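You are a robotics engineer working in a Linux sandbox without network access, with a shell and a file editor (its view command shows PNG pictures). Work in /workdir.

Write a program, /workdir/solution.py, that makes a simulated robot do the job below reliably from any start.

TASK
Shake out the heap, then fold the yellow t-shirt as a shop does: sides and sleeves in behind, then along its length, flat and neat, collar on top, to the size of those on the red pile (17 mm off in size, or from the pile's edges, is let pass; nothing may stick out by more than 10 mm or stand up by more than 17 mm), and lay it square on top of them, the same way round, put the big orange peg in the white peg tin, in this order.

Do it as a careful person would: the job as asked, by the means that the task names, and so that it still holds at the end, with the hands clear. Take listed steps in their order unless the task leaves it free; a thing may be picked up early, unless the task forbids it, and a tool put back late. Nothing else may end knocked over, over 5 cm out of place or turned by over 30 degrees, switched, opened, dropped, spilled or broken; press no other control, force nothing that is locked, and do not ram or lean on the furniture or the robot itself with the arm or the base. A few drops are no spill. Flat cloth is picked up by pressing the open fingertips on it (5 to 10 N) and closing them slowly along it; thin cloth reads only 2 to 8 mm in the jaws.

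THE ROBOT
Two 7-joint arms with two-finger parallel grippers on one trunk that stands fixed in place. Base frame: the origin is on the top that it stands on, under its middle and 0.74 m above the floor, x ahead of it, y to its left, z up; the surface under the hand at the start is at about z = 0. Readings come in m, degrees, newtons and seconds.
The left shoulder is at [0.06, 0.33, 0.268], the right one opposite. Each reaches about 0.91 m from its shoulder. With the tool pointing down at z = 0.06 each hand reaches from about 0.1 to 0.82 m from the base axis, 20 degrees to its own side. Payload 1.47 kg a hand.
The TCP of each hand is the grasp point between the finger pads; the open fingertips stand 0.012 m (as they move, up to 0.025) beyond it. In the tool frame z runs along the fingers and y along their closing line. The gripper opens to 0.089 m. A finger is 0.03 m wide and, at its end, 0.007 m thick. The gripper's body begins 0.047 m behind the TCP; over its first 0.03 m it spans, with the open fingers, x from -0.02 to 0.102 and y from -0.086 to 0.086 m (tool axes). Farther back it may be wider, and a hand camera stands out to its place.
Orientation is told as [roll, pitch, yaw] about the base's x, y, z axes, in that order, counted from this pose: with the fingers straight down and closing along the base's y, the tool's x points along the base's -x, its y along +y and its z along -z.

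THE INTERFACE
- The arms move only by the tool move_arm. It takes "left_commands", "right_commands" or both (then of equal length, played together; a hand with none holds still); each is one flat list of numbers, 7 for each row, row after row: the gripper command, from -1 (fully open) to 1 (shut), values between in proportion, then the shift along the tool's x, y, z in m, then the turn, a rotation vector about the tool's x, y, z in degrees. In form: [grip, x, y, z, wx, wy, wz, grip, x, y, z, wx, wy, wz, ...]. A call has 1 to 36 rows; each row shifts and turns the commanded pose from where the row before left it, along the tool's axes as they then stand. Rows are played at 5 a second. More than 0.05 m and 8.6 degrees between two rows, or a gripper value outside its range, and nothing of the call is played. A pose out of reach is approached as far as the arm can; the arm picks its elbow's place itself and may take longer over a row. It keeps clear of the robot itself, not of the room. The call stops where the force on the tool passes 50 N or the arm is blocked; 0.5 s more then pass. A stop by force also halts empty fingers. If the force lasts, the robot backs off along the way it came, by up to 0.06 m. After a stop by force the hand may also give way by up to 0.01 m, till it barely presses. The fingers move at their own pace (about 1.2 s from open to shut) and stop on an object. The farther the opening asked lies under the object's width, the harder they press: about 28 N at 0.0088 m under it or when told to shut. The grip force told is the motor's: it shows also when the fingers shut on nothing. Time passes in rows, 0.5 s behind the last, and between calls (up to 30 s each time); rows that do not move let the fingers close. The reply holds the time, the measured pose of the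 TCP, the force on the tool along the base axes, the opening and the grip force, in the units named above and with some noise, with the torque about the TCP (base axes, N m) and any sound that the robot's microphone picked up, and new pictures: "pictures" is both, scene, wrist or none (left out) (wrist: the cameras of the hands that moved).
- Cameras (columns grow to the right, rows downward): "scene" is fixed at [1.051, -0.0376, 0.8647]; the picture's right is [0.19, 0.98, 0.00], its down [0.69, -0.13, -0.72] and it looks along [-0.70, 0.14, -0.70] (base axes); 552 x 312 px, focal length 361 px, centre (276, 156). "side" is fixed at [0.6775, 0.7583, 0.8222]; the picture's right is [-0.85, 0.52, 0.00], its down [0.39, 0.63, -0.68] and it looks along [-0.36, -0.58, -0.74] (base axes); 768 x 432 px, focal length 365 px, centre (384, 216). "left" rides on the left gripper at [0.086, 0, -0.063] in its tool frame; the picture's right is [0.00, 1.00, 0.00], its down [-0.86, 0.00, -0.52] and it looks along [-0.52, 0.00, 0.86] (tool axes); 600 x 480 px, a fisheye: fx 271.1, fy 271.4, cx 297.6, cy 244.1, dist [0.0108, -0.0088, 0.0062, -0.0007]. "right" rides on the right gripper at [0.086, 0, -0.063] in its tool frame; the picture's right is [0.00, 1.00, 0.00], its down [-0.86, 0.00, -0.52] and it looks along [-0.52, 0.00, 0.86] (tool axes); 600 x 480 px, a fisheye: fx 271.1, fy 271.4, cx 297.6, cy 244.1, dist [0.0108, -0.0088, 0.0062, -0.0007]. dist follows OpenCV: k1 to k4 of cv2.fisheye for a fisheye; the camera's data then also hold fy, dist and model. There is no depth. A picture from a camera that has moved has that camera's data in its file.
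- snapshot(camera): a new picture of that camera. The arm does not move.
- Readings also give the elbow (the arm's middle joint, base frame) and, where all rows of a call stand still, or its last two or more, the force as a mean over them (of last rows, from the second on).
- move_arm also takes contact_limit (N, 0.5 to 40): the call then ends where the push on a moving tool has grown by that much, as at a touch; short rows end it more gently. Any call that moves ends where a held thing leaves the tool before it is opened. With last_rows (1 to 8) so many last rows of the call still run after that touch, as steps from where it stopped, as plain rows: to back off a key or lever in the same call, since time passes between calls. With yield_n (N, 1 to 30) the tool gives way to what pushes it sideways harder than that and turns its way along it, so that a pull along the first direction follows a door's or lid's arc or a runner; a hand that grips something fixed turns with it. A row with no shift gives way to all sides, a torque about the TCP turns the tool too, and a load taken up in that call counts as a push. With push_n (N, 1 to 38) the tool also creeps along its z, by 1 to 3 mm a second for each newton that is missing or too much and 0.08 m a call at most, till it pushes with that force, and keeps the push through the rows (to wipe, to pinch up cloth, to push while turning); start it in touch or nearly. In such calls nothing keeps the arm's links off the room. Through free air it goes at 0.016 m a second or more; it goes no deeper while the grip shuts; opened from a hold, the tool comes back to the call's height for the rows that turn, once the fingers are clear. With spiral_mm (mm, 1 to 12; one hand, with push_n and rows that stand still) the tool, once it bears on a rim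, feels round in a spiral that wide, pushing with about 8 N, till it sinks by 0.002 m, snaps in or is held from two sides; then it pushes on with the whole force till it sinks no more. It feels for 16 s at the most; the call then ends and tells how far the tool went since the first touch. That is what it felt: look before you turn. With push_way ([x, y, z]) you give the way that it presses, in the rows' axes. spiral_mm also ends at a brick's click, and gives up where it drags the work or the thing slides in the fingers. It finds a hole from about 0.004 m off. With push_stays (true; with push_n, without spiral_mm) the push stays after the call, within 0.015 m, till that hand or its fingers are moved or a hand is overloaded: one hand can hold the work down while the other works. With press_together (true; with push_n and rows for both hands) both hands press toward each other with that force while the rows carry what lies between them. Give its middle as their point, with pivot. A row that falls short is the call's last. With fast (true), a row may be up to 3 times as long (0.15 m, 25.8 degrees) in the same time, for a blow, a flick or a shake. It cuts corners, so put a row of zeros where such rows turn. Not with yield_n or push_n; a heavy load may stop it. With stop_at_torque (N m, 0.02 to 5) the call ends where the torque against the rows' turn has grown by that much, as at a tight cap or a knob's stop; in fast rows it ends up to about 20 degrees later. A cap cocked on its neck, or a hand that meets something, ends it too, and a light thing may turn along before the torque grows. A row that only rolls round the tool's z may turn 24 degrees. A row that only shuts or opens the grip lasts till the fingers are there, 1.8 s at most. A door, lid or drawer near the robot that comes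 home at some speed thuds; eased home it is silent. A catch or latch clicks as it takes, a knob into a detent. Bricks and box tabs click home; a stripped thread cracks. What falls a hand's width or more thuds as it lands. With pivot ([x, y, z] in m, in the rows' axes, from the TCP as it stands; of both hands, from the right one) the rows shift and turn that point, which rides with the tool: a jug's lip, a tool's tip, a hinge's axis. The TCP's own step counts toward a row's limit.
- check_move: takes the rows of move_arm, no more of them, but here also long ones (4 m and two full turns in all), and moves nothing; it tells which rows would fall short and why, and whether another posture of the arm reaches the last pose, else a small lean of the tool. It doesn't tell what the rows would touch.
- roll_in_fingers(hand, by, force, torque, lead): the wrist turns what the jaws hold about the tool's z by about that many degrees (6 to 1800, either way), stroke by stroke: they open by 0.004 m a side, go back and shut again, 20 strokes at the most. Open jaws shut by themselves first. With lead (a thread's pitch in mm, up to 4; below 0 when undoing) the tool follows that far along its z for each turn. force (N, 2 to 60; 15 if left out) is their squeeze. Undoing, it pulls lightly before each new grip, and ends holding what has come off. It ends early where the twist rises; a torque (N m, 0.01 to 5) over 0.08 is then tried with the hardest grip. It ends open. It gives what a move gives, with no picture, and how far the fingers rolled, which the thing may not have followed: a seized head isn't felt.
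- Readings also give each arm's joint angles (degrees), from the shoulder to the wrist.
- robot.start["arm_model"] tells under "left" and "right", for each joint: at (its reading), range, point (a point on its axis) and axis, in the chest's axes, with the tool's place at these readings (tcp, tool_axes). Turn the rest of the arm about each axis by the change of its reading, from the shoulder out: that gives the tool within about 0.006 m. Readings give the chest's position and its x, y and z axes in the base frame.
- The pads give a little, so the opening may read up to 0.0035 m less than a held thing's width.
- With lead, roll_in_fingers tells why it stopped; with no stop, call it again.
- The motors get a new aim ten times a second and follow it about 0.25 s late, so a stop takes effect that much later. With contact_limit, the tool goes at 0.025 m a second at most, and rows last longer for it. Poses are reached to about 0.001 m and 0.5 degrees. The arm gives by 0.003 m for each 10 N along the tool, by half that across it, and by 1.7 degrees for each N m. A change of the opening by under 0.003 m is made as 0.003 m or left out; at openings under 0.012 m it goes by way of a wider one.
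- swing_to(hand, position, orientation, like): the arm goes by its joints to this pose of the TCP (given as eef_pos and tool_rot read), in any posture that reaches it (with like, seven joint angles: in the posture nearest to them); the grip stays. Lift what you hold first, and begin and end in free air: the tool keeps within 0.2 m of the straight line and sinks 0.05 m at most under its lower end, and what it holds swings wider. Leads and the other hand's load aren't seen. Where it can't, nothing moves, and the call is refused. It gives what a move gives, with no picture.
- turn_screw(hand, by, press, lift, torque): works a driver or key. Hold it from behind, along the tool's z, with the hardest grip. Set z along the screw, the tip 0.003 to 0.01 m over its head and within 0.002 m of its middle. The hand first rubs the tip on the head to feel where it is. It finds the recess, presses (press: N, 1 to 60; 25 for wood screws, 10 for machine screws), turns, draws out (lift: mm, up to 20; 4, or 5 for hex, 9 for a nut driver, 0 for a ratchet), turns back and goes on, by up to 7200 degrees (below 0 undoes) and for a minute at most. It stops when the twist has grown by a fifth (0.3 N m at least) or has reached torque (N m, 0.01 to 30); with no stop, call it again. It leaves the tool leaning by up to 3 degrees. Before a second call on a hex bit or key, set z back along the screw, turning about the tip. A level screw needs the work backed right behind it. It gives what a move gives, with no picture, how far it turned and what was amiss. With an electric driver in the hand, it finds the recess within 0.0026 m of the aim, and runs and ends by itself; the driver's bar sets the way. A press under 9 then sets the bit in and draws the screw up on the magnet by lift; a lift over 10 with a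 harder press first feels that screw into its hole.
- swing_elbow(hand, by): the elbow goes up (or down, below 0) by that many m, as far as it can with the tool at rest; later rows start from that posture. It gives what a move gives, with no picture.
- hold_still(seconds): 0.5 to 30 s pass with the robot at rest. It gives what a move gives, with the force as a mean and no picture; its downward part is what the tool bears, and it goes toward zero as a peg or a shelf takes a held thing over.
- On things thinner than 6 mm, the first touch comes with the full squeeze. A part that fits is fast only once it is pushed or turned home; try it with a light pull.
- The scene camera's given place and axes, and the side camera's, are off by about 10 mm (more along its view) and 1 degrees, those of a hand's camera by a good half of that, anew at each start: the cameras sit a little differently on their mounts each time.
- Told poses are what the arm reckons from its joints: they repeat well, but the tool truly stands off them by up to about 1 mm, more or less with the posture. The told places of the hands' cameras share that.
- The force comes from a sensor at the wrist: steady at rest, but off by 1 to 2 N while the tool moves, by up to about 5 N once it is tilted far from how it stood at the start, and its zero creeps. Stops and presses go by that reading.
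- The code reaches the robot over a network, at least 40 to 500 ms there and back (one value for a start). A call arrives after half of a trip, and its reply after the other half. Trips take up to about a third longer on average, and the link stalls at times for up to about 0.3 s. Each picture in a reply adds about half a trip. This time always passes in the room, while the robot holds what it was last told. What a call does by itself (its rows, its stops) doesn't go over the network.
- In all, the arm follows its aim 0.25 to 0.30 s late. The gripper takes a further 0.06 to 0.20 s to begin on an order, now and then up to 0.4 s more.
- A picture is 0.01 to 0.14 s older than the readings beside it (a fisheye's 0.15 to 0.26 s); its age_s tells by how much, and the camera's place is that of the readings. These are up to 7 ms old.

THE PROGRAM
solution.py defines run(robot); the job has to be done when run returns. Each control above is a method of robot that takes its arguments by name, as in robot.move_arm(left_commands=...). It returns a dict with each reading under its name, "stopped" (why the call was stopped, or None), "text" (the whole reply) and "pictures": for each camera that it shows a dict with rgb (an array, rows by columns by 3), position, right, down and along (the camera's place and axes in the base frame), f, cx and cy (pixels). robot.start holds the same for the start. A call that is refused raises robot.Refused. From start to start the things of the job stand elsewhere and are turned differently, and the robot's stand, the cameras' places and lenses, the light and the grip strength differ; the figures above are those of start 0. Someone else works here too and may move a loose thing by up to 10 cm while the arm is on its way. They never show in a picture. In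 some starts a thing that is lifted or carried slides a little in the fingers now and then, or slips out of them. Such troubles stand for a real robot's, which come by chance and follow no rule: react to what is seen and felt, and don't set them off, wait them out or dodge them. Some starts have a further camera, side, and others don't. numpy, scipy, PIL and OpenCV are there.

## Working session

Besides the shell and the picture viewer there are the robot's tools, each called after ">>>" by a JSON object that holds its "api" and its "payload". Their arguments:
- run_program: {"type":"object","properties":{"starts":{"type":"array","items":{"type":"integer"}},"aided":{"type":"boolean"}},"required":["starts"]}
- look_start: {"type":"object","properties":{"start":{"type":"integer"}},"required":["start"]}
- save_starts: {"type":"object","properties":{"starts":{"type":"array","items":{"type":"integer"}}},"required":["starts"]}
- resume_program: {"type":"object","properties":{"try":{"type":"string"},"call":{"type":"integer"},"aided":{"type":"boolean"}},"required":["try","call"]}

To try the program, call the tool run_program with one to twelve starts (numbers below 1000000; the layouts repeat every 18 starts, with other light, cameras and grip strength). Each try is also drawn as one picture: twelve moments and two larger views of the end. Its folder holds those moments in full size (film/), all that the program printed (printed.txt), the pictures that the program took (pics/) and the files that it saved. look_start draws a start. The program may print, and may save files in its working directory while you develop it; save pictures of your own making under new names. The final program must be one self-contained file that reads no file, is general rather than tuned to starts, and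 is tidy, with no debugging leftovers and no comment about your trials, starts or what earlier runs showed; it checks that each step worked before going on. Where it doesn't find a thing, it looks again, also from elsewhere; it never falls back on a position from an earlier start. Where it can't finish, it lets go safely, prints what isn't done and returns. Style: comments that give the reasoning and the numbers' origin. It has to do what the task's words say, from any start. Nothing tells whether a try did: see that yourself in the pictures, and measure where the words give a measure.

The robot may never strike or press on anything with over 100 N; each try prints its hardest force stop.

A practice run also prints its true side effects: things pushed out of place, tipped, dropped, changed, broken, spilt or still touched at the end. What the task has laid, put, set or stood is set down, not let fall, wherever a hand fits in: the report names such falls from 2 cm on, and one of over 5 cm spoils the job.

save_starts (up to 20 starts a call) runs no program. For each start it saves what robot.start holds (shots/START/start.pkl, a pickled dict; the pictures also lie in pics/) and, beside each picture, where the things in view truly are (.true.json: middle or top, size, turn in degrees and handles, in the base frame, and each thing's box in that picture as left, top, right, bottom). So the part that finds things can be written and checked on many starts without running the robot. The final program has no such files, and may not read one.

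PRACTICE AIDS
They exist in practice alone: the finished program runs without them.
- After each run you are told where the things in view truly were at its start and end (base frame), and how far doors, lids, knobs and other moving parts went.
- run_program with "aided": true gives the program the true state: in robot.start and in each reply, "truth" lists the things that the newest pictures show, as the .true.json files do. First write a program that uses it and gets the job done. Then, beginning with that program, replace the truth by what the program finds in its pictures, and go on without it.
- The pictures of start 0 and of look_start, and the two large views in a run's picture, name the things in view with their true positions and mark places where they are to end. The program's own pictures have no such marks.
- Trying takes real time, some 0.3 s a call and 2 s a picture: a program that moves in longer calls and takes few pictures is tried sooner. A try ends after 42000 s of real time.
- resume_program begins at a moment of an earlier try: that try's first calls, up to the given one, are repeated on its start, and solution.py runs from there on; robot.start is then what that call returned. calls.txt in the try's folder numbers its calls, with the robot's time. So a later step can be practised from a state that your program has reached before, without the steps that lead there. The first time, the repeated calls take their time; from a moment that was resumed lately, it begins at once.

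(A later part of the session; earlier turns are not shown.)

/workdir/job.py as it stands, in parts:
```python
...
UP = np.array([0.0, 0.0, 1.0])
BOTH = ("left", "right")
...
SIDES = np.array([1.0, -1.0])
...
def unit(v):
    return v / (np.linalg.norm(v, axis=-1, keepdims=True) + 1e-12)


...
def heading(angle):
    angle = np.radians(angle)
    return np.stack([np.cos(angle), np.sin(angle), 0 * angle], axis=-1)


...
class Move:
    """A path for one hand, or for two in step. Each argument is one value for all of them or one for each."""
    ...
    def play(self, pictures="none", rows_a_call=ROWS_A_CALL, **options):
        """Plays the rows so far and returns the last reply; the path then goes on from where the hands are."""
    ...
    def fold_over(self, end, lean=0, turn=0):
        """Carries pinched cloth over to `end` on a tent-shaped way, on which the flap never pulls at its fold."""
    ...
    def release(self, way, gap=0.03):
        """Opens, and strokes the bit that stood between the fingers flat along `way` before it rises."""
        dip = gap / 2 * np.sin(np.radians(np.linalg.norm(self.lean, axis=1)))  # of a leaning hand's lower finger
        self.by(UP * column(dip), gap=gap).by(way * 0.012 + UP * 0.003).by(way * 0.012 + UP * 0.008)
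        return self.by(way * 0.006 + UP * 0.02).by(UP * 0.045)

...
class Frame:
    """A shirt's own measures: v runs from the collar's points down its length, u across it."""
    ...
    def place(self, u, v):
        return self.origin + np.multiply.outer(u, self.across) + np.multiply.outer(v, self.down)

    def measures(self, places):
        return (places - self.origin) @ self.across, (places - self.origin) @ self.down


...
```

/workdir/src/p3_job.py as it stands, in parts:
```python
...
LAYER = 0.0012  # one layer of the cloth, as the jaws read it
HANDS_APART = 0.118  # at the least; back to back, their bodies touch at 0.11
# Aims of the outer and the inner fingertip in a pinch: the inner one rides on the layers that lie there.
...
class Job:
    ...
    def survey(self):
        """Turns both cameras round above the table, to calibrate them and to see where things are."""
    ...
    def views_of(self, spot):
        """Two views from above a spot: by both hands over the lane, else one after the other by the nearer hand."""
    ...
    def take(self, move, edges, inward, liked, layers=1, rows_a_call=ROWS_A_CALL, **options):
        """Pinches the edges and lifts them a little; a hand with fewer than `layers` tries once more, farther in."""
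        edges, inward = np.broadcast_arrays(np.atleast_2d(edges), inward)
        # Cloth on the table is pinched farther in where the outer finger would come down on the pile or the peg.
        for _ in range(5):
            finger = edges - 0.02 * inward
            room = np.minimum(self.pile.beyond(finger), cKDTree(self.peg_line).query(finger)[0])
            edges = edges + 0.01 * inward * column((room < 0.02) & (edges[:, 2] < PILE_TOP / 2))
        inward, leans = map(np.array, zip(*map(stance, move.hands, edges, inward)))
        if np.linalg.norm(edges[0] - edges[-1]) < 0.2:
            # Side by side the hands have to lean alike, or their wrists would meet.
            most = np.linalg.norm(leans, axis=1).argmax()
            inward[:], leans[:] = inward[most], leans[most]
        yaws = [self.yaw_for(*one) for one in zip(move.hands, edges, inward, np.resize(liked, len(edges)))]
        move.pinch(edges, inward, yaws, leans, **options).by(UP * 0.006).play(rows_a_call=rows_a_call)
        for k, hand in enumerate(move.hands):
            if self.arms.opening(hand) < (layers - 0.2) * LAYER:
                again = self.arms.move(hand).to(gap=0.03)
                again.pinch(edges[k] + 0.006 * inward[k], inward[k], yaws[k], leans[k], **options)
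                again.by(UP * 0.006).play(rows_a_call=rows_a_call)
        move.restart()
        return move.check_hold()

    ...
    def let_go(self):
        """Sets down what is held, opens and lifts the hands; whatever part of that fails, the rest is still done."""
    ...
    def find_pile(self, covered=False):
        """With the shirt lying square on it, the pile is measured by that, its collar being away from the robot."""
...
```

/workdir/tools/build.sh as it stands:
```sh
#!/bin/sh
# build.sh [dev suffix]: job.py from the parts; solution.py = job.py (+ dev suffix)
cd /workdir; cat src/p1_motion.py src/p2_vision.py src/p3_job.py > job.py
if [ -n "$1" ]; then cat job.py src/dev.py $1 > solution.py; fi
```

```bash
cd /workdir; for s in 352 370; do echo "#### $s"; awk '/=== x/{p=1} p' runs/030_start$s/log.txt | grep -v "Y corners\|      R \|KEEP" | awk '/=== x/{print; n=0; next} /take|main/{n=5} n>0{print; n--}' | cut -c1-230 | grep -v "views_of\|swing" | head -64; done
```

```text
#### 352
=== x 0.135
#16 move_ _run_code/take t=51.5 (+2.9) real 8 
      l [0.156 0.182 0.015] yaw 90 lean [ 3. 10.] F [0.2, 0.1, 0.2] o 0.0456 q [46, -34, 28, 180, 14, 40, 148]
      r [0.157 0.031 0.015] yaw -84 lean [ 3. 10.] F [0.5, 0.5, 0.2] o 0.0449 q [54, 1, 21, 158, -2, 11, 160]
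#17 move_ _run_code/take t=53.9 (+2.4) real 7 
      l [0.175 0.182 0.013] yaw 90 lean [ 7. 10.] F [0.0, 0.3, 0.1] o 0.0 q [46, -32, 25, 180, 5, 35, 153]
      r [0.175 0.032 0.013] yaw -84 lean [ 7. 10.] F [0.6, 0.4, 0.5] o 0.0 q [82, 2, -11, 158, -20, 9, 174]
#18 move_ _run_module_as_main/_run_code t=56.1 (+2.2) real 8 
      l [0.345 0.181 0.169] yaw 90 lean [-3.  6.] F [0.5, 0.1, 0.4] o 0.0 q [30, -22, 1, 144, -4, 64, 122]
      r [0.345 0.031 0.169] yaw -84 lean [-3.  5.] F [0.4, 0.6, 0.2] o 0.0 q [73, -1, -23, 125, 6, 54, 129]
#19 move_ _run_module_as_main/_run_code t=59.1 (+3.0) real 10 
      l [0.546 0.181 0.077] yaw 90 lean [-12.   2.] F [0.4, -0.1, 0.3] o 0.0 q [24, 26, -8, 103, 6, 64, 102]
      r [0.545 0.032 0.076] yaw -84 lean [-12.   1.] F [0.1, 0.9, -0.4] o 0.0 q [51, 45, -26, 75, 27, 75, 105]
#20 move_ _run_module_as_main/_run_code t=62.1 (+3.0) real 9 
      l [0.609 0.182 0.097] yaw 90 lean [-15.   0.] F [0.5, 0.1, 0.3] o 0.0348 q [19, 39, -8, 79, 8, 78, 100]
      r [0.608 0.031 0.095] yaw -84 lean [-11.   2.] F [0.3, 1.1, -0.3] o 0.0348 q [41, 57, -23, 50, 27, 86, 105]
SAY 0.1 0.135 ok
=== x 0.12
#23 move_ _run_code/take t=69.9 (+2.5) real 7 
      l [0.142 0.182 0.018] yaw 90 lean [ 3. 15.] F [-0.1, 0.0, 0.4] o 0.0452 q [43, -32, 37, 176, 16, 45, 150]
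      r [0.142 0.032 0.016] yaw -81 lean [ 3. 15.] F [0.8, 0.4, 0.5] o 0.0452 q [57, 0, 22, 163, 10, 2, 150]
#24 move_ _run_code/take t=73.6 (+3.7) real 12 
      l [0.159 0.183 0.015] yaw 90 lean [ 7. 15.] F [0.0, 0.7, 0.2] o 0.0 q [44, -29, 34, 177, 8, 41, 156]
      r [0.16  0.032 0.014] yaw -81 lean [ 7. 15.] F [0.1, 0.4, 0.2] o 0.0 q [156, 6, -72, 161, 33, 1, 134]
#25 move_ _run_module_as_main/_run_code t=78.3 (+4.7) real 16 
      l [0.329 0.182 0.171] yaw 90 lean [-3.  9.] F [0.1, 0.1, 0.1] o 0.0 q [25, -24, 7, 145, -3, 66, 123]
      r [0.328 0.033 0.171] yaw -82 lean [-2.  8.] F [0.4, 0.7, 0.0] o 0.0 q [136, 52, -104, 125, 60, 80, 90]
#26 move_ _run_module_as_main/_run_code t=81.3 (+3.0) real 10 
      l [0.531 0.18  0.077] yaw 90 lean [-12.   2.] F [0.5, -0.1, 0.3] o 0.0 q [17, 23, 0, 107, 2, 62, 105]
      r [0.53  0.033 0.08 ] yaw -82 lean [-12.   2.] F [0.2, 1.1, -0.5] o 0.0 q [75, 61, -68, 78, 60, 89, 88]
#27 move_ _run_module_as_main/_run_code t=84.3 (+3.0) real 9 
      l [0.594 0.181 0.096] yaw 90 lean [-15.  -0.] F [0.4, -0.1, 0.5] o 0.0348 q [14, 35, 0, 84, 4, 75, 102]
      r [0.593 0.032 0.099] yaw -81 lean [-13.   1.] F [0.4, 0.8, -0.3] o 0.0348 q [54, 68, -64, 47, 60, 100, 95]
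SAY 0.1 0.12 ok
=== x 0.11
#31 move_ _run_code/take t=95.3 (+2.7) real 9 
      l [0.132 0.182 0.017] yaw 90 lean [ 3. 15.] F [-0.2, 0.6, 0.7] o 0.0452 q [46, -32, 36, 176, 16, 46, 153]
      r [0.133 0.033 0.017] yaw -80 lean [ 3. 15.] F [0.6, 0.4, 0.3] o 0.0449 q [56, -1, 23, 163, 4, 3, 155]
#32 move_ _run_code/take t=99.2 (+3.9) real 13 
      l [0.15  0.181 0.015] yaw 90 lean [ 7. 15.] F [0.1, 0.5, 0.4] o 0.0 q [47, -30, 33, 177, 8, 42, 158]
      r [0.151 0.032 0.014] yaw -80 lean [ 7. 15.] F [0.9, 0.2, 0.4] o 0.0 q [162, 6, -77, 162, 28, 1, 139]
#33 move_ _run_module_as_main/_run_code t=100.7 (+1.5) real 5 
      l [0.165 0.181 0.054] yaw 90 lean [ 6. 14.] F [0.1, 0.0, 0.4] o 0.0 q [46, -40, 27, 175, 7, 53, 152]
      r [0.155 0.033 0.026] yaw -80 lean [ 7. 15.] F [0.7, 0.2, 0.4] o 0.0 q [176, 20, -86, 157, 64, 14, 111]
      > right hand out of reach, approached as far as the arm can: row 1 (row 1: joint 1 at its end (1 is at the shoulder); short by 0.029 m and 1.0 degrees)
SAY 0.1 0.11 a hand fell short of its place
=== x 0.1
#44 move_ _run_code/take t=138.6 (+2.9) real 8 
      l [0.123 0.183 0.016] yaw 89 lean [ 3. 15.] F [0.1, 0.2, 0.2] o 0.0452 q [60, -30, 21, 178, 6, 45, 161]
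      r [0.122 0.032 0.017] yaw -78 lean [ 3. 15.] F [0.7, 0.5, 0.2] o 0.0452 q [67, -1, 14, 164, 1, 2, 158]
#45 move_ _run_code/take t=142.1 (+3.5) real 10 stopped in row 5 (right hand): the force on the tool passed its limit at 50 N (the readings are from after the stop); the commanded pose is now the measured one
      l [0.13  0.183 0.007] yaw 89 lean [ 5. 15.] F [0.2, 0.3, 0.3] o 0.0 q [58, -26, 23, 178, 3, 41, 163]
      r [0.119 0.033 0.005] yaw -78 lean [ 1. 13.] F [0.2, 0.8, 0.7] o 0.0023 q [110, 2, -25, 161, 22, 4, 141]
      > stops so far: 1, the hardest at 50 N
      > stopped in row 5 (right hand): the force on the tool passed its limit at 50 N (the readings are from after the stop); the commanded pose is now the measured one
=== x 0.09
#58 move_ _run_code/take t=180.0 (+2.8) real 11 
      l [0.112 0.183 0.026] yaw 85 lean [ 3. 15.] F [0.1, 0.1, 0.8] o 0.0456 q [63, -34, 21, 177, 8, 49, 158]
      r [0.112 0.033 0.03 ] yaw -77 lean [ 3. 15.] F [0.6, 0.5, 0.4] o 0.0449 q [67, -5, 16, 164, 5, 5, 156]
      > right hand out of reach, approached as far as the arm can: row 8 (row 8: the arm would meet the robot's body; short by 0.004 m and 0.0 degrees)
      > stops so far: 1, the hardest at 50 N
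#59 move_ _run_code/take t=183.7 (+3.7) real 11 
      l [0.131 0.182 0.024] yaw 85 lean [ 7. 15.] F [0.2, 0.0, 0.2] o 0.0 q [60, -33, 24, 178, 4, 46, 160]
      r [0.131 0.034 0.027] yaw -77 lean [ 7. 15.] F [0.5, 0.5, 0.8] o 0.0 q [9, -11, 82, 162, 35, 6, 134]
#### 370
=== x 0.135
#16 move_ _run_code/take t=46.7 (+2.5) real 7 
      l [0.157 0.203 0.016] yaw 90 lean [ 2. 15.] F [-0.5, -0.4, 0.2] o 0.0456 q [43, -34, 30, 179, 11, 45, 148]
      r [0.155 0.053 0.017] yaw -83 lean [ 3. 15.] F [0.1, 0.2, 0.0] o 0.0456 q [58, 3, 18, 158, 3, 4, 156]
#17 move_ _run_code/take t=49.0 (+2.3) real 7 
      l [0.174 0.202 0.015] yaw 90 lean [ 7. 15.] F [-0.2, -0.7, -0.1] o 0.0 q [45, -31, 26, 179, 1, 41, 156]
      r [0.174 0.052 0.014] yaw -83 lean [ 7. 15.] F [-0.2, 0.7, -0.5] o 0.0 q [84, 4, -13, 158, -16, 2, 170]
#18 move_ _run_module_as_main/_run_code t=51.9 (+2.9) real 10 
      l [0.344 0.202 0.17 ] yaw 90 lean [-3.  9.] F [-0.3, -0.9, 0.0] o 0.0 q [29, -23, 0, 144, -7, 65, 122]
      r [0.343 0.052 0.171] yaw -83 lean [-2.  8.] F [-0.2, 0.3, -0.6] o 0.0 q [73, -1, -23, 125, 9, 51, 128]
#19 move_ _run_module_as_main/_run_code t=54.7 (+2.8) real 8 
      l [0.545 0.202 0.076] yaw 90 lean [-12.   2.] F [-0.5, -0.7, 0.0] o 0.0 q [20, 25, -6, 104, 4, 64, 102]
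      r [0.545 0.053 0.08 ] yaw -83 lean [-12.   2.] F [0.4, 0.2, -0.1] o 0.0 q [52, 47, -27, 72, 28, 76, 105]
#20 move_ _run_module_as_main/_run_code t=57.7 (+3.0) real 9 
      l [0.61  0.201 0.095] yaw 90 lean [-15.  -0.] F [-0.3, -0.9, 0.1] o 0.0348 q [16, 38, -6, 80, 7, 77, 98]
      r [0.608 0.052 0.099] yaw -83 lean [-9.  4.] F [0.3, -0.3, -0.5] o 0.0348 q [43, 57, -24, 50, 28, 83, 106]
SAY 0.12 0.135 ok
=== x 0.12
#24 move_ _run_code/take t=66.6 (+3.5) real 10 
      l [0.144 0.201 0.017] yaw 90 lean [ 3. 15.] F [-0.4, -0.6, -0.1] o 0.0453 q [50, -34, 27, 180, 10, 46, 153]
      r [0.143 0.051 0.016] yaw -81 lean [ 3. 15.] F [-0.3, 0.3, -0.6] o 0.0447 q [59, 2, 18, 159, -3, 4, 160]
#25 move_ _run_code/take t=68.8 (+2.2) real 8 
      l [0.161 0.201 0.015] yaw 90 lean [ 7. 15.] F [-0.5, -0.7, 0.2] o 0.0 q [50, -33, 24, 180, 2, 42, 159]
      r [0.161 0.051 0.014] yaw -81 lean [ 7. 15.] F [0.0, 0.5, -0.7] o 0.0 q [100, 4, -27, 158, -18, 2, 172]
#26 move_ _run_module_as_main/_run_code t=70.9 (+2.1) real 7 
      l [0.331 0.201 0.17 ] yaw 90 lean [-3.  8.] F [-0.4, -0.8, 0.1] o 0.0 q [31, -26, -1, 146, -7, 66, 123]
      r [0.328 0.05  0.17 ] yaw -81 lean [-2.  9.] F [-0.6, 0.4, -0.5] o 0.0 q [97, -4, -45, 128, 6, 50, 129]
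#27 move_ _run_module_as_main/_run_code t=73.8 (+2.9) real 10 
      l [0.529 0.201 0.077] yaw 90 lean [-12.   2.] F [-0.9, -0.9, -0.2] o 0.0 q [22, 22, -8, 108, 5, 62, 102]
      r [0.528 0.052 0.078] yaw -81 lean [-12.   2.] F [0.0, -0.3, -0.3] o 0.0 q [62, 48, -40, 77, 37, 77, 98]
#28 move_ _run_module_as_main/_run_code t=76.7 (+2.9) real 10 
      l [0.591 0.2   0.096] yaw 90 lean [-15.   0.] F [-0.4, -0.9, 0.1] o 0.0348 q [18, 34, -8, 86, 8, 75, 98]
      r [0.59  0.052 0.098] yaw -81 lean [-12.   2.] F [0.2, -0.2, 0.0] o 0.0348 q [48, 59, -35, 50, 37, 88, 101]
SAY 0.12 0.12 ok
=== x 0.11
#32 move_ _run_code/take t=86.1 (+2.8) real 7 
      l [0.133 0.202 0.016] yaw 90 lean [ 3. 15.] F [-0.4, -0.7, 0.0] o 0.0456 q [57, -35, 21, 181, 7, 47, 158]
      r [0.132 0.053 0.018] yaw -79 lean [ 3. 15.] F [-0.1, -0.1, -0.6] o 0.0456 q [60, 2, 19, 159, -3, 3, 160]
#33 move_ _run_code/take t=88.4 (+2.3) real 6 
      l [0.151 0.201 0.014] yaw 90 lean [ 7. 15.] F [-0.2, -0.5, 0.3] o 0.0 q [53, -34, 24, 181, 3, 43, 160]
      r [0.15  0.053 0.015] yaw -79 lean [ 7. 15.] F [0.0, 0.4, -1.1] o 0.0 q [106, 4, -32, 159, -19, 2, 173]
#34 move_ _run_module_as_main/_run_code t=91.2 (+2.8) real 10 
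      l [0.319 0.201 0.17 ] yaw 90 lean [-3.  9.] F [-0.1, -0.6, 0.1] o 0.0 q [36, -28, -4, 148, -8, 67, 126]
      r [0.318 0.054 0.171] yaw -80 lean [-2.  9.] F [-0.1, -0.1, -0.5] o 0.0 q [112, -6, -58, 128, 2, 50, 132]
#35 move_ _run_module_as_main/_run_code t=94.2 (+3.0) real 11 
      l [0.519 0.203 0.077] yaw 90 lean [-12.   2.] F [-0.6, -1.0, 0.1] o 0.0 q [26, 21, -12, 111, 6, 62, 101]
      r [0.52  0.053 0.078] yaw -79 lean [-12.   2.] F [0.0, -0.3, -0.3] o 0.0 q [66, 49, -45, 78, 41, 79, 95]
#36 move_ _run_module_as_main/_run_code t=96.5 (+2.3) real 8 
      l [0.582 0.203 0.099] yaw 90 lean [-15.   0.] F [-0.9, -0.7, 0.0] o 0.0348 q [22, 32, -12, 89, 9, 74, 97]
      r [0.583 0.052 0.098] yaw -80 lean [-13.   2.] F [0.5, -0.5, -0.2] o 0.0348 q [50, 60, -40, 50, 40, 91, 99]
SAY 0.12 0.11 ok
=== x 0.1
#39 move_ _run_code/take t=104.5 (+2.4) real 6 
      l [0.121 0.203 0.019] yaw 90 lean [ 3. 20.] F [-0.4, -1.2, 0.2] o 0.0453 q [48, -32, 37, 176, 15, 51, 155]
      r [0.122 0.052 0.017] yaw -78 lean [ 3. 20.] F [0.2, 0.4, -0.9] o 0.0447 q [65, 2, 20, 163, 20, -6, 142]
#40 move_ _run_code/take t=106.9 (+2.4) real 7 
      l [0.139 0.202 0.016] yaw 90 lean [ 6. 20.] F [-0.2, -0.8, -0.2] o 0.0 q [48, -30, 34, 177, 8, 48, 160]
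      r [0.141 0.052 0.016] yaw -78 lean [ 7. 20.] F [0.0, 0.5, -0.7] o 0.0 q [107, 5, -16, 160, 45, -8, 123]
#41 move_ _run_module_as_main/_run_code t=109.2 (+2.3) real 13 
      l [0.154 0.202 0.056] yaw 90 lean [ 6. 19.] F [-0.2, -1.0, 0.5] o 0.0 q [48, -41, 28, 175, 7, 58, 153]
      r [0.148 0.052 0.036] yaw -78 lean [ 7. 19.] F [0.0, 0.7, -0.9] o 0.0 q [175, 14, -84, 157, 66, 7, 107]
      > right hand out of reach, approached as far as the arm can: row 1 (row 1: joint 1 at its end (1 is at the shoulder); short by 0.02 m and 1.0 degrees)
SAY 0.12 0.1 a hand fell short of its place
=== x 0.09
```

```bash
cd /workdir; python3 - <<'E'
p='src/p3_job.py'; s=open(p).read()
def rep(a,b):
    global s
    assert s.count(a)==1,(s.count(a),a); s=s.replace(a,b)
rep('''        if np.linalg.norm(edges[0] - edges[-1]) < 0.2:
            # Side by side the hands have to lean alike, or their wrists would meet.
            most = np.linalg.norm(leans, axis=1).argmax()
            inward[:], leans[:] = inward[most], leans[most]
''','''        apart, angles = np.linalg.norm(edges[0] - edges[-1]), np.linalg.norm(leans, axis=1)
        if 0 < apart < 0.2:
            # Side by side, one hand has to lean with the other or their wrists would meet. It does so no more than
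            # it must, since leaning outward straightens its wrist, and a straight wrist locks.
            most = angles.argmax()
            spare = np.degrees(max(apart - HANDS_APART, 0) / SPARE)
            inward[:] = inward[most]
            leans[1 - most] = unit(leans[most]) * max(angles[most] - spare, angles[1 - most])
''')
rep("HANDS_APART = ","SPARE = 0.27\nHANDS_APART = ")
open(p,'w').write(s)
E
cat > exp/e031.py <<'E'
def say(*a): print(*a, file=sys.stderr); print('SAY', *a)
def main(robot):
    global SPARE
    j = Job(robot); j.survey(); j.find_pile()
    Move.check_hold = lambda m: m
    lane, SPARE, xs = {352: (0.10, 0.27, (0.11, 0.10)), 370: (0.10, 0.18, (0.11, 0.10)), 388: (0.12, 0.18, (0.115, 0.10)), 354: (-0.165, 0.18, (0.165, 0.145))}[START]
    for x in xs:
        j.lane = lane
        j.views_of(np.array([0.33, j.lane, 0]))
        print('=== x', x)
        strip = Frame([x, j.lane, 0], heading(0))
        edges = strip.place(0.075 * SIDES, np.array([0.012, 0.012]))
        try:
            move = j.take(j.arms.move(*BOTH), edges, strip.down, 90 * SIDES, layers=0, inside=0.033, heights=(0.003, 0.0055))
            u, v = strip.measures(move.tip)
            move.fold_over(strip.place(u, 2 * 0.229 + 0.025 - v) + UP * 0.016, 15)
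            move.release(strip.down, 0.035).play()
            say(j.lane, x, 'ok')
        except Setback as e:
            say(j.lane, x, str(e)[:100]); j.let_go()
E
sh tools/build.sh exp/e031.py
```

```text
(no output)
```

>>> {"api": "run_program", "payload": {"starts": [352,370,388,354], "aided": true}}

```text
start 352: the program ran to its end; ended at 91 s after 27 calls; force stops 0; side effects: none; picture: runs/031_start352/film.png
truly, at the start (base frame, m): yellow t-shirt middle [0.442, 0.66, 0.032], its own corners (two of the hem, then the upper outer ends) [[0.364, 0.646, 0.001], [0.435, 0.663, 0.001], [0.503, 0.569, 0.001], [0.378, 0.73, 0.001]], the middle of its top edge [0.528, 0.648, 0.005], 20% lying open; big orange peg middle [0.155, -0.18, 0.008], turned -3.0 degrees; white peg tin top [0.266, -0.276, 0.004], turned 161.0 degrees; orange hand towel middle [0.69, 0.252, 0.573], its own corners [[0.686, 0.401, 0.428], [0.672, 0.108, 0.423], [0.693, 0.104, 0.432], [0.698, 0.401, 0.427]], 5% lying open; teal swim shorts middle [0.445, -0.27, 0.031], its own corners (two of the hem, then the upper outer ends) [[0.402, -0.239, 0.001], [0.431, -0.351, 0.001], [0.478, -0.313, 0.004], [0.499, -0.278, 0.001]], the middle of its top edge [0.555, -0.294, 0.02], 24% lying open
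truly, at the end (base frame, m): yellow t-shirt middle [0.442, 0.66, 0.032], its own corners (two of the hem, then the upper outer ends) [[0.364, 0.646, 0.001], [0.435, 0.663, 0.001], [0.503, 0.569, 0.001], [0.378, 0.73, 0.001]], the middle of its top edge [0.528, 0.648, 0.005], 20% lying open; big orange peg middle [0.155, -0.18, 0.008], turned -3.0 degrees; white peg tin top [0.266, -0.276, 0.004], turned 161.0 degrees; teal swim shorts middle [0.445, -0.27, 0.031], its own corners (two of the hem, then the upper outer ends) [[0.402, -0.239, 0.001], [0.431, -0.351, 0.001], [0.478, -0.313, 0.004], [0.499, -0.278, 0.001]], the middle of its top edge [0.555, -0.294, 0.02], 24% lying open; folded blue swim shorts middle [0.424, 0.314, -0.177], turned -89.0 degrees; folded blue swim shorts middle [0.408, 0.314, -0.193], turned -91.0 degrees; white peg tin middle [0.266, -0.276, 0.03], turned -109.0 degrees
0.1 0.11 ok
0.1 0.1 ok
real 234 calls 27

start 370: the program ran to its end; ended at 74 s after 26 calls; force stops 0; side effects: none; picture: runs/031_start370/film.png
truly, at the start (base frame, m): yellow t-shirt middle [0.442, 0.66, 0.032], its own corners (two of the hem, then the upper outer ends) [[0.364, 0.646, 0.001], [0.435, 0.663, 0.001], [0.503, 0.569, 0.001], [0.378, 0.73, 0.001]], the middle of its top edge [0.528, 0.648, 0.005], 20% lying open; big orange peg middle [0.155, -0.18, 0.008], turned -3.0 degrees; white peg tin top [0.266, -0.276, 0.004], turned 161.0 degrees; teal swim shorts middle [0.445, -0.27, 0.031], its own corners (two of the hem, then the upper outer ends) [[0.402, -0.239, 0.001], [0.431, -0.351, 0.001], [0.478, -0.313, 0.004], [0.499, -0.278, 0.001]], the middle of its top edge [0.555, -0.294, 0.02], 24% lying open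; folded red t-shirt middle [0.168, 0.646, 0.031], turned -90.0 degrees; folded red t-shirt middle [0.162, 0.651, 0.01], turned -93.0 degrees; white peg tin middle [0.266, -0.276, 0.03], turned -109.0 degrees; orange hand towel middle [0.69, 0.252, 0.573], its own corners [[0.686, 0.401, 0.428], [0.672, 0.108, 0.423], [0.693, 0.104, 0.432], [0.698, 0.401, 0.427]], 5% lying open
truly, at the end (base frame, m): yellow t-shirt middle [0.442, 0.66, 0.032], its own corners (two of the hem, then the upper outer ends) [[0.364, 0.646, 0.001], [0.435, 0.663, 0.001], [0.503, 0.569, 0.001], [0.378, 0.73, 0.001]], the middle of its top edge [0.528, 0.648, 0.005], 20% lying open; big orange peg middle [0.155, -0.18, 0.008], turned -3.0 degrees; white peg tin top [0.266, -0.276, 0.004], turned 161.0 degrees; teal swim shorts middle [0.445, -0.27, 0.031], its own corners (two of the hem, then the upper outer ends) [[0.402, -0.239, 0.001], [0.431, -0.351, 0.001], [0.478, -0.313, 0.004], [0.499, -0.278, 0.001]], the middle of its top edge [0.555, -0.294, 0.02], 24% lying open; folded blue swim shorts middle [0.424, 0.314, -0.177], turned -89.0 degrees; white peg tin middle [0.266, -0.276, 0.03], turned -109.0 degrees
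0.1 0.11 ok
0.1 0.1 ok
real 193 calls 26

start 388: the program ran to its end; ended at 81 s after 26 calls; force stops 0; side effects: none; picture: runs/031_start388/film.png
truly, at the start (base frame, m): yellow t-shirt middle [0.442, 0.661, 0.032], its own corners (two of the hem, then the upper outer ends) [[0.364, 0.646, 0.001], [0.435, 0.663, 0.001], [0.503, 0.569, 0.001], [0.378, 0.73, 0.001]], the middle of its top edge [0.528, 0.649, 0.005], 20% lying open; big orange peg middle [0.155, -0.18, 0.008], turned -3.0 degrees; white peg tin top [0.266, -0.276, 0.004], turned 161.0 degrees; orange hand towel middle [0.69, 0.253, 0.573], its own corners [[0.686, 0.402, 0.428], [0.672, 0.108, 0.423], [0.693, 0.104, 0.432], [0.698, 0.401, 0.427]], 5% lying open; teal swim shorts middle [0.445, -0.27, 0.031], its own corners (two of the hem, then the upper outer ends) [[0.402, -0.239, 0.001], [0.432, -0.351, 0.001], [0.478, -0.312, 0.004], [0.499, -0.278, 0.001]], the middle of its top edge [0.555, -0.294, 0.02], 24% lying open
truly, at the end (base frame, m): yellow t-shirt middle [0.442, 0.661, 0.032], its own corners (two of the hem, then the upper outer ends) [[0.364, 0.646, 0.001], [0.435, 0.663, 0.001], [0.503, 0.569, 0.001], [0.378, 0.73, 0.001]], the middle of its top edge [0.528, 0.649, 0.005], 20% lying open; big orange peg middle [0.155, -0.18, 0.008], turned -3.0 degrees; white peg tin top [0.266, -0.276, 0.004], turned 161.0 degrees; folded blue swim shorts middle [0.423, 0.315, -0.177], turned -89.0 degrees; teal swim shorts middle [0.445, -0.27, 0.031], its own corners (two of the hem, then the upper outer ends) [[0.402, -0.239, 0.001], [0.432, -0.351, 0.001], [0.478, -0.312, 0.004], [0.499, -0.278, 0.001]], the middle of its top edge [0.555,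 -0.294, 0.02], 24% lying open
0.12 0.115 ok
0.12 0.1 ok
real 205 calls 26

start 354: the program ran to its end; ended at 72 s after 24 calls; force stops 0; side effects: none; picture: runs/031_start354/film.png
truly, at the start (base frame, m): yellow t-shirt middle [0.559, 0.18, 0.032], its own corners (two of the hem, then the upper outer ends) [[0.48, 0.173, 0.001], [0.552, 0.184, 0.001], [0.612, 0.084, 0.001], [0.501, 0.255, 0.001]], the middle of its top edge [0.643, 0.161, 0.005], 21% lying open; big orange peg middle [0.26, -0.538, 0.008], turned -23.0 degrees; white peg tin top [0.298, -0.67, 0.004], turned -124.0 degrees; folded red t-shirt middle [0.301, 0.196, 0.031], turned -77.0 degrees; folded red t-shirt middle [0.293, 0.2, 0.01], turned -79.0 degrees; orange hand towel middle [0.79, -0.147, 0.573], its own corners [[0.786, 0.002, 0.428], [0.772, -0.292, 0.423], [0.793, -0.296, 0.432], [0.798, 0.001, 0.427]], 5% lying open; white peg tin middle [0.298, -0.67, 0.03], turned -34.0 degrees
truly, at the end (base frame, m): yellow t-shirt middle [0.559, 0.18, 0.032], its own corners (two of the hem, then the upper outer ends) [[0.48, 0.173, 0.001], [0.552, 0.184, 0.001], [0.612, 0.084, 0.001], [0.501, 0.255, 0.001]], the middle of its top edge [0.643, 0.161, 0.005], 21% lying open; big orange peg middle [0.26, -0.538, 0.008], turned -23.0 degrees; white peg tin top [0.298, -0.67, 0.004], turned -124.0 degrees; folded blue swim shorts middle [0.523, -0.085, -0.177], turned -89.0 degrees; folded blue swim shorts middle [0.508, -0.086, -0.193], turned -91.0 degrees; folded red t-shirt middle [0.301, 0.196, 0.031], turned -77.0 degrees; teal swim shorts middle [0.545, -0.67, 0.031], its own corners (two of the hem, then the upper outer ends) [[0.502, -0.639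, 0.001], [0.532, -0.751, 0.001], [0.578, -0.712, 0.004], [0.599, -0.678, 0.001]], the middle of its top edge [0.655, -0.694, 0.02], 24% lying open
-0.165 0.165 ok
-0.165 0.145 ok
real 191 calls 24
```

```bash
cd /workdir; for s in 352 370 388 354; do echo "#### $s"; awk '/=== x/{p=1} p' runs/031_start$s/log.txt | grep -v "Y corners\|      R \|KEEP" | awk '/=== x/{print; n=0; k=0; next} /^#/{k++; n=(k<=3)} n||/SAY/{print}' | cut -c1-200 | grep -v "^#" ; done
```

```text
#### 352
=== x 0.11
      l [0.132 0.184 0.017] yaw 90 lean [ 3. 15.] F [0.2, 0.2, 0.0] o 0.0456 q [47, -32, 35, 177, 16, 46, 153]
      r [0.132 0.03  0.015] yaw -80 lean [3. 8.] F [0.5, 0.1, 0.4] o 0.0449 q [54, 0, 24, 158, -5, 14, 163]
      l [0.15  0.183 0.015] yaw 90 lean [ 7. 15.] F [0.2, 0.3, 0.1] o 0.0 q [46, -30, 34, 177, 9, 42, 157]
      r [0.15  0.03  0.013] yaw -80 lean [7. 8.] F [0.4, 0.1, 0.1] o 0.0 q [166, 14, -80, 157, 30, 14, 138]
      l [0.318 0.183 0.171] yaw 90 lean [-2.  8.] F [0.5, -0.1, 0.1] o 0.0 q [26, -26, 7, 146, -3, 66, 124]
      r [0.319 0.03  0.168] yaw -80 lean [-3.  5.] F [0.4, 0.2, 0.0] o 0.0 q [141, 39, -101, 125, 46, 71, 98]
SAY 0.1 0.11 ok
=== x 0.1
      l [0.123 0.182 0.016] yaw 89 lean [ 3. 15.] F [0.1, 0.0, 0.1] o 0.0452 q [50, -32, 35, 177, 17, 46, 153]
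      r [0.123 0.03  0.014] yaw -78 lean [3. 8.] F [0.6, 0.4, 0.1] o 0.0452 q [56, 0, 24, 158, -5, 13, 164]
      l [0.141 0.181 0.014] yaw 89 lean [ 7. 15.] F [0.0, 0.1, 0.1] o 0.0 q [51, -30, 31, 178, 7, 42, 160]
      r [0.141 0.03  0.014] yaw -78 lean [7. 8.] F [0.5, -0.1, 0.3] o 0.0 q [168, 13, -82, 157, 27, 14, 140]
      l [0.309 0.181 0.169] yaw 89 lean [-2.  9.] F [0.1, 0.1, 0.4] o 0.0 q [33, -27, 2, 148, -5, 67, 126]
      r [0.309 0.029 0.167] yaw -78 lean [-3.  5.] F [0.7, 0.6, -0.2] o 0.0 q [88, -7, -34, 130, 1, 53, 131]
SAY 0.1 0.1 ok
#### 370
=== x 0.11
      l [0.131 0.183 0.017] yaw 90 lean [ 3. 15.] F [-0.6, -0.7, -0.1] o 0.0456 q [47, -32, 35, 177, 16, 46, 153]
      r [0.132 0.028 0.014] yaw -80 lean [3. 5.] F [-0.2, 0.2, 0.1] o 0.0456 q [55, 1, 24, 156, -7, 18, 165]
      l [0.15  0.182 0.015] yaw 90 lean [ 6. 15.] F [-0.3, -0.8, -0.4] o 0.0 q [47, -30, 33, 177, 8, 42, 158]
      r [0.15  0.028 0.011] yaw -80 lean [7. 5.] F [-0.3, 0.3, -0.1] o 0.0 q [80, 2, -3, 155, -19, 17, 174]
      l [0.317 0.182 0.171] yaw 90 lean [-2.  8.] F [-0.1, -0.5, 0.0] o 0.0 q [27, -27, 6, 147, -3, 66, 124]
      r [0.32  0.029 0.167] yaw -80 lean [-3.  3.] F [-0.1, 0.2, -0.2] o 0.0 q [68, -3, -16, 127, 4, 56, 130]
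SAY 0.1 0.11 ok
=== x 0.1
      l [0.121 0.183 0.017] yaw 88 lean [ 3. 15.] F [-0.4, -0.7, 0.2] o 0.0453 q [54, -31, 30, 177, 13, 46, 156]
      r [0.121 0.027 0.015] yaw -78 lean [3. 5.] F [-0.5, 0.1, -0.1] o 0.0447 q [82, 0, -2, 156, -6, 19, 164]
      l [0.14  0.182 0.015] yaw 88 lean [ 7. 15.] F [0.1, -0.8, -0.3] o 0.0 q [50, -30, 33, 178, 9, 43, 158]
      r [0.14  0.027 0.012] yaw -78 lean [7. 5.] F [-0.2, -0.3, -0.7] o 0.0 q [82, 1, -4, 156, -18, 18, 173]
      l [0.308 0.183 0.17 ] yaw 88 lean [-2.  8.] F [-0.3, -0.9, 0.3] o 0.0 q [32, -28, 3, 148, -4, 67, 125]
      r [0.309 0.025 0.169] yaw -78 lean [-3.  3.] F [0.1, -0.1, -0.6] o 0.0 q [71, -5, -18, 129, 3, 56, 130]
SAY 0.1 0.1 ok
#### 388
=== x 0.115
      l [0.136 0.204 0.018] yaw 90 lean [ 2. 15.] F [-0.3, 0.0, -0.1] o 0.0449 q [52, -36, 27, 180, 12, 48, 153]
      r [0.137 0.048 0.014] yaw -80 lean [3. 5.] F [0.3, 0.1, 0.4] o 0.0449 q [58, 4, 20, 151, -9, 20, 167]
      l [0.155 0.202 0.015] yaw 90 lean [ 7. 15.] F [-0.3, 0.3, -0.1] o 0.0 q [53, -34, 23, 181, 2, 43, 160]
      r [0.155 0.047 0.012] yaw -80 lean [7. 5.] F [0.2, 0.0, 0.1] o 0.0 q [74, 5, 2, 151, -19, 18, 174]
      l [0.324 0.202 0.17 ] yaw 90 lean [-3.  8.] F [-0.3, 0.0, 0.0] o 0.0 q [34, -27, -3, 147, -8, 67, 125]
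      r [0.323 0.048 0.168] yaw -80 lean [-3.  3.] F [0.2, -0.1, -0.1] o 0.0 q [62, 0, -8, 123, 4, 56, 131]
SAY 0.12 0.115 ok
=== x 0.1
      l [0.122 0.202 0.017] yaw 90 lean [ 3. 20.] F [-0.1, 0.2, 0.1] o 0.0445 q [47, -32, 38, 176, 15, 50, 156]
      r [0.123 0.051 0.016] yaw -78 lean [ 3. 10.] F [0.1, 0.2, 0.3] o 0.0449 q [74, 2, 7, 156, -6, 12, 164]
      l [0.141 0.202 0.016] yaw 90 lean [ 7. 20.] F [0.0, 0.1, 0.1] o 0.0 q [48, -30, 35, 177, 7, 47, 161]
      r [0.14  0.051 0.014] yaw -78 lean [ 7. 10.] F [0.0, 0.3, 0.1] o 0.0 q [98, 3, -20, 155, -20, 11, 175]
      l [0.308 0.202 0.17 ] yaw 90 lean [-2. 11.] F [-0.9, 0.0, 0.2] o 0.0 q [30, -29, 4, 148, -7, 69, 126]
      r [0.31  0.052 0.169] yaw -78 lean [-3.  5.] F [0.4, 0.3, 0.3] o 0.0 q [87, -3, -32, 127, 5, 53, 130]
SAY 0.12 0.1 ok
#### 354
=== x 0.165
      l [ 0.187 -0.096  0.006] yaw 86 lean [  3. -15.] F [0.1, -0.2, 0.0] o 0.0448 q [63, 12, 9, 148, 0, 5, 158]
      r [ 0.187 -0.249  0.01 ] yaw -90 lean [  3. -25.] F [-0.1, -0.2, 0.4] o 0.0448 q [27, -26, 36, 177, -1, 45, 148]
      l [ 0.205 -0.097  0.014] yaw 85 lean [  7. -15.] F [0.0, -0.1, 0.0] o 0.0 q [78, 11, -7, 148, -6, 5, 163]
      r [ 0.205 -0.248  0.017] yaw -90 lean [  7. -25.] F [-0.3, -0.2, 0.3] o 0.0 q [27, -27, 35, 177, -5, 44, 151]
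      l [ 0.374 -0.096  0.169] yaw 86 lean [-2. -9.] F [0.4, 0.0, 0.3] o 0.0 q [60, 9, -9, 113, 11, 53, 130]
      r [ 0.374 -0.249  0.172] yaw -90 lean [ -3. -14.] F [-0.3, -0.2, 0.4] o 0.0 q [12, -20, 10, 142, -9, 66, 116]
SAY -0.165 0.165 ok
=== x 0.145
      l [ 0.167 -0.097  0.017] yaw 83 lean [  3. -15.] F [0.1, 0.1, 0.2] o 0.0452 q [75, 9, 2, 149, 6, 7, 153]
      r [ 0.167 -0.248  0.019] yaw -90 lean [  3. -25.] F [-0.3, -0.2, 0.0] o 0.0455 q [39, -30, 30, 178, 1, 51, 152]
      l [ 0.186 -0.097  0.015] yaw 83 lean [  7. -15.] F [0.3, -0.1, -0.1] o 0.0 q [91, 11, -16, 149, -1, 5, 159]
      r [ 0.184 -0.247  0.016] yaw -90 lean [  7. -25.] F [-0.1, -0.2, 0.2] o 0.0 q [38, -29, 30, 178, -5, 47, 156]
      l [ 0.354 -0.097  0.169] yaw 83 lean [-3. -8.] F [0.2, -0.2, 0.1] o 0.0 q [74, 8, -22, 115, 13, 53, 128]
      r [ 0.354 -0.247  0.172] yaw -90 lean [ -3. -14.] F [-0.3, -0.1, -0.1] o 0.0 q [20, -23, 4, 144, -11, 67, 119]
SAY -0.165 0.145 ok
```

```bash
cd /workdir; ls; ls src tools exp old; wc -l src/*.py job.py solution.py; cat tools/build.sh
```

```text
__pycache__
base.py
exp
job.py
old
pics
runs
shots
solution.py
src
start0
tools
view
vis.py
exp:
dry.py
e005.py
e011.py
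e013.py
e014.py
e015.py
e016.py
e017.py
e018.py
e019.py
e020.py
e021.py
e022.py
e023.py
e024.py
e028.py
e030.py
e031.py
reach.py
stereo.py

old:
src_014
src_020
src_022
src_023
src_024pre
src_026
src_027
src_029

src:
dev.py
p1_motion.py
p2_vision.py
p3_job.py

tools:
bleach.py
bleach2.py
bleach3.py
bleach4.py
build.sh
cal2.py
cal3.py
cal4.py
chk.py
data.py
edges.py
ext.py
fin.py
gap.py
geo.py
hem2.py
hem3.py
hem4.py
hm.py
hs.py
hs2.py
kv.py
lay.py
lay2.py
layouts.py
m1.py
mock.py
mock2.py
mock3.py
mock4.py
mock5.py
montage.py
pale.py
pale2.py
pale3.py
pegdata.py
pegt.py
pegt2.py
pk.py
pure.py
pv.py
seq.py
slv.py
slv2.py
slv3.py
slv4.py
sq.py
stage.py
states.py
sur.py
t1.py
tb.py
tin2.py
tin3.py
tin4.py
tips.py
tv.py
wid.py
    53 src/dev.py
   316 src/p1_motion.py
   471 src/p2_vision.py
   691 src/p3_job.py
  1478 job.py
  1551 solution.py
  4560 total
#!/bin/sh
# build.sh [dev suffix]: job.py from the parts; solution.py = job.py (+ dev suffix)
cd /workdir; cat src/p1_motion.py src/p2_vision.py src/p3_job.py > job.py
if [ -n "$1" ]; then cat job.py src/dev.py $1 > solution.py; fi
```

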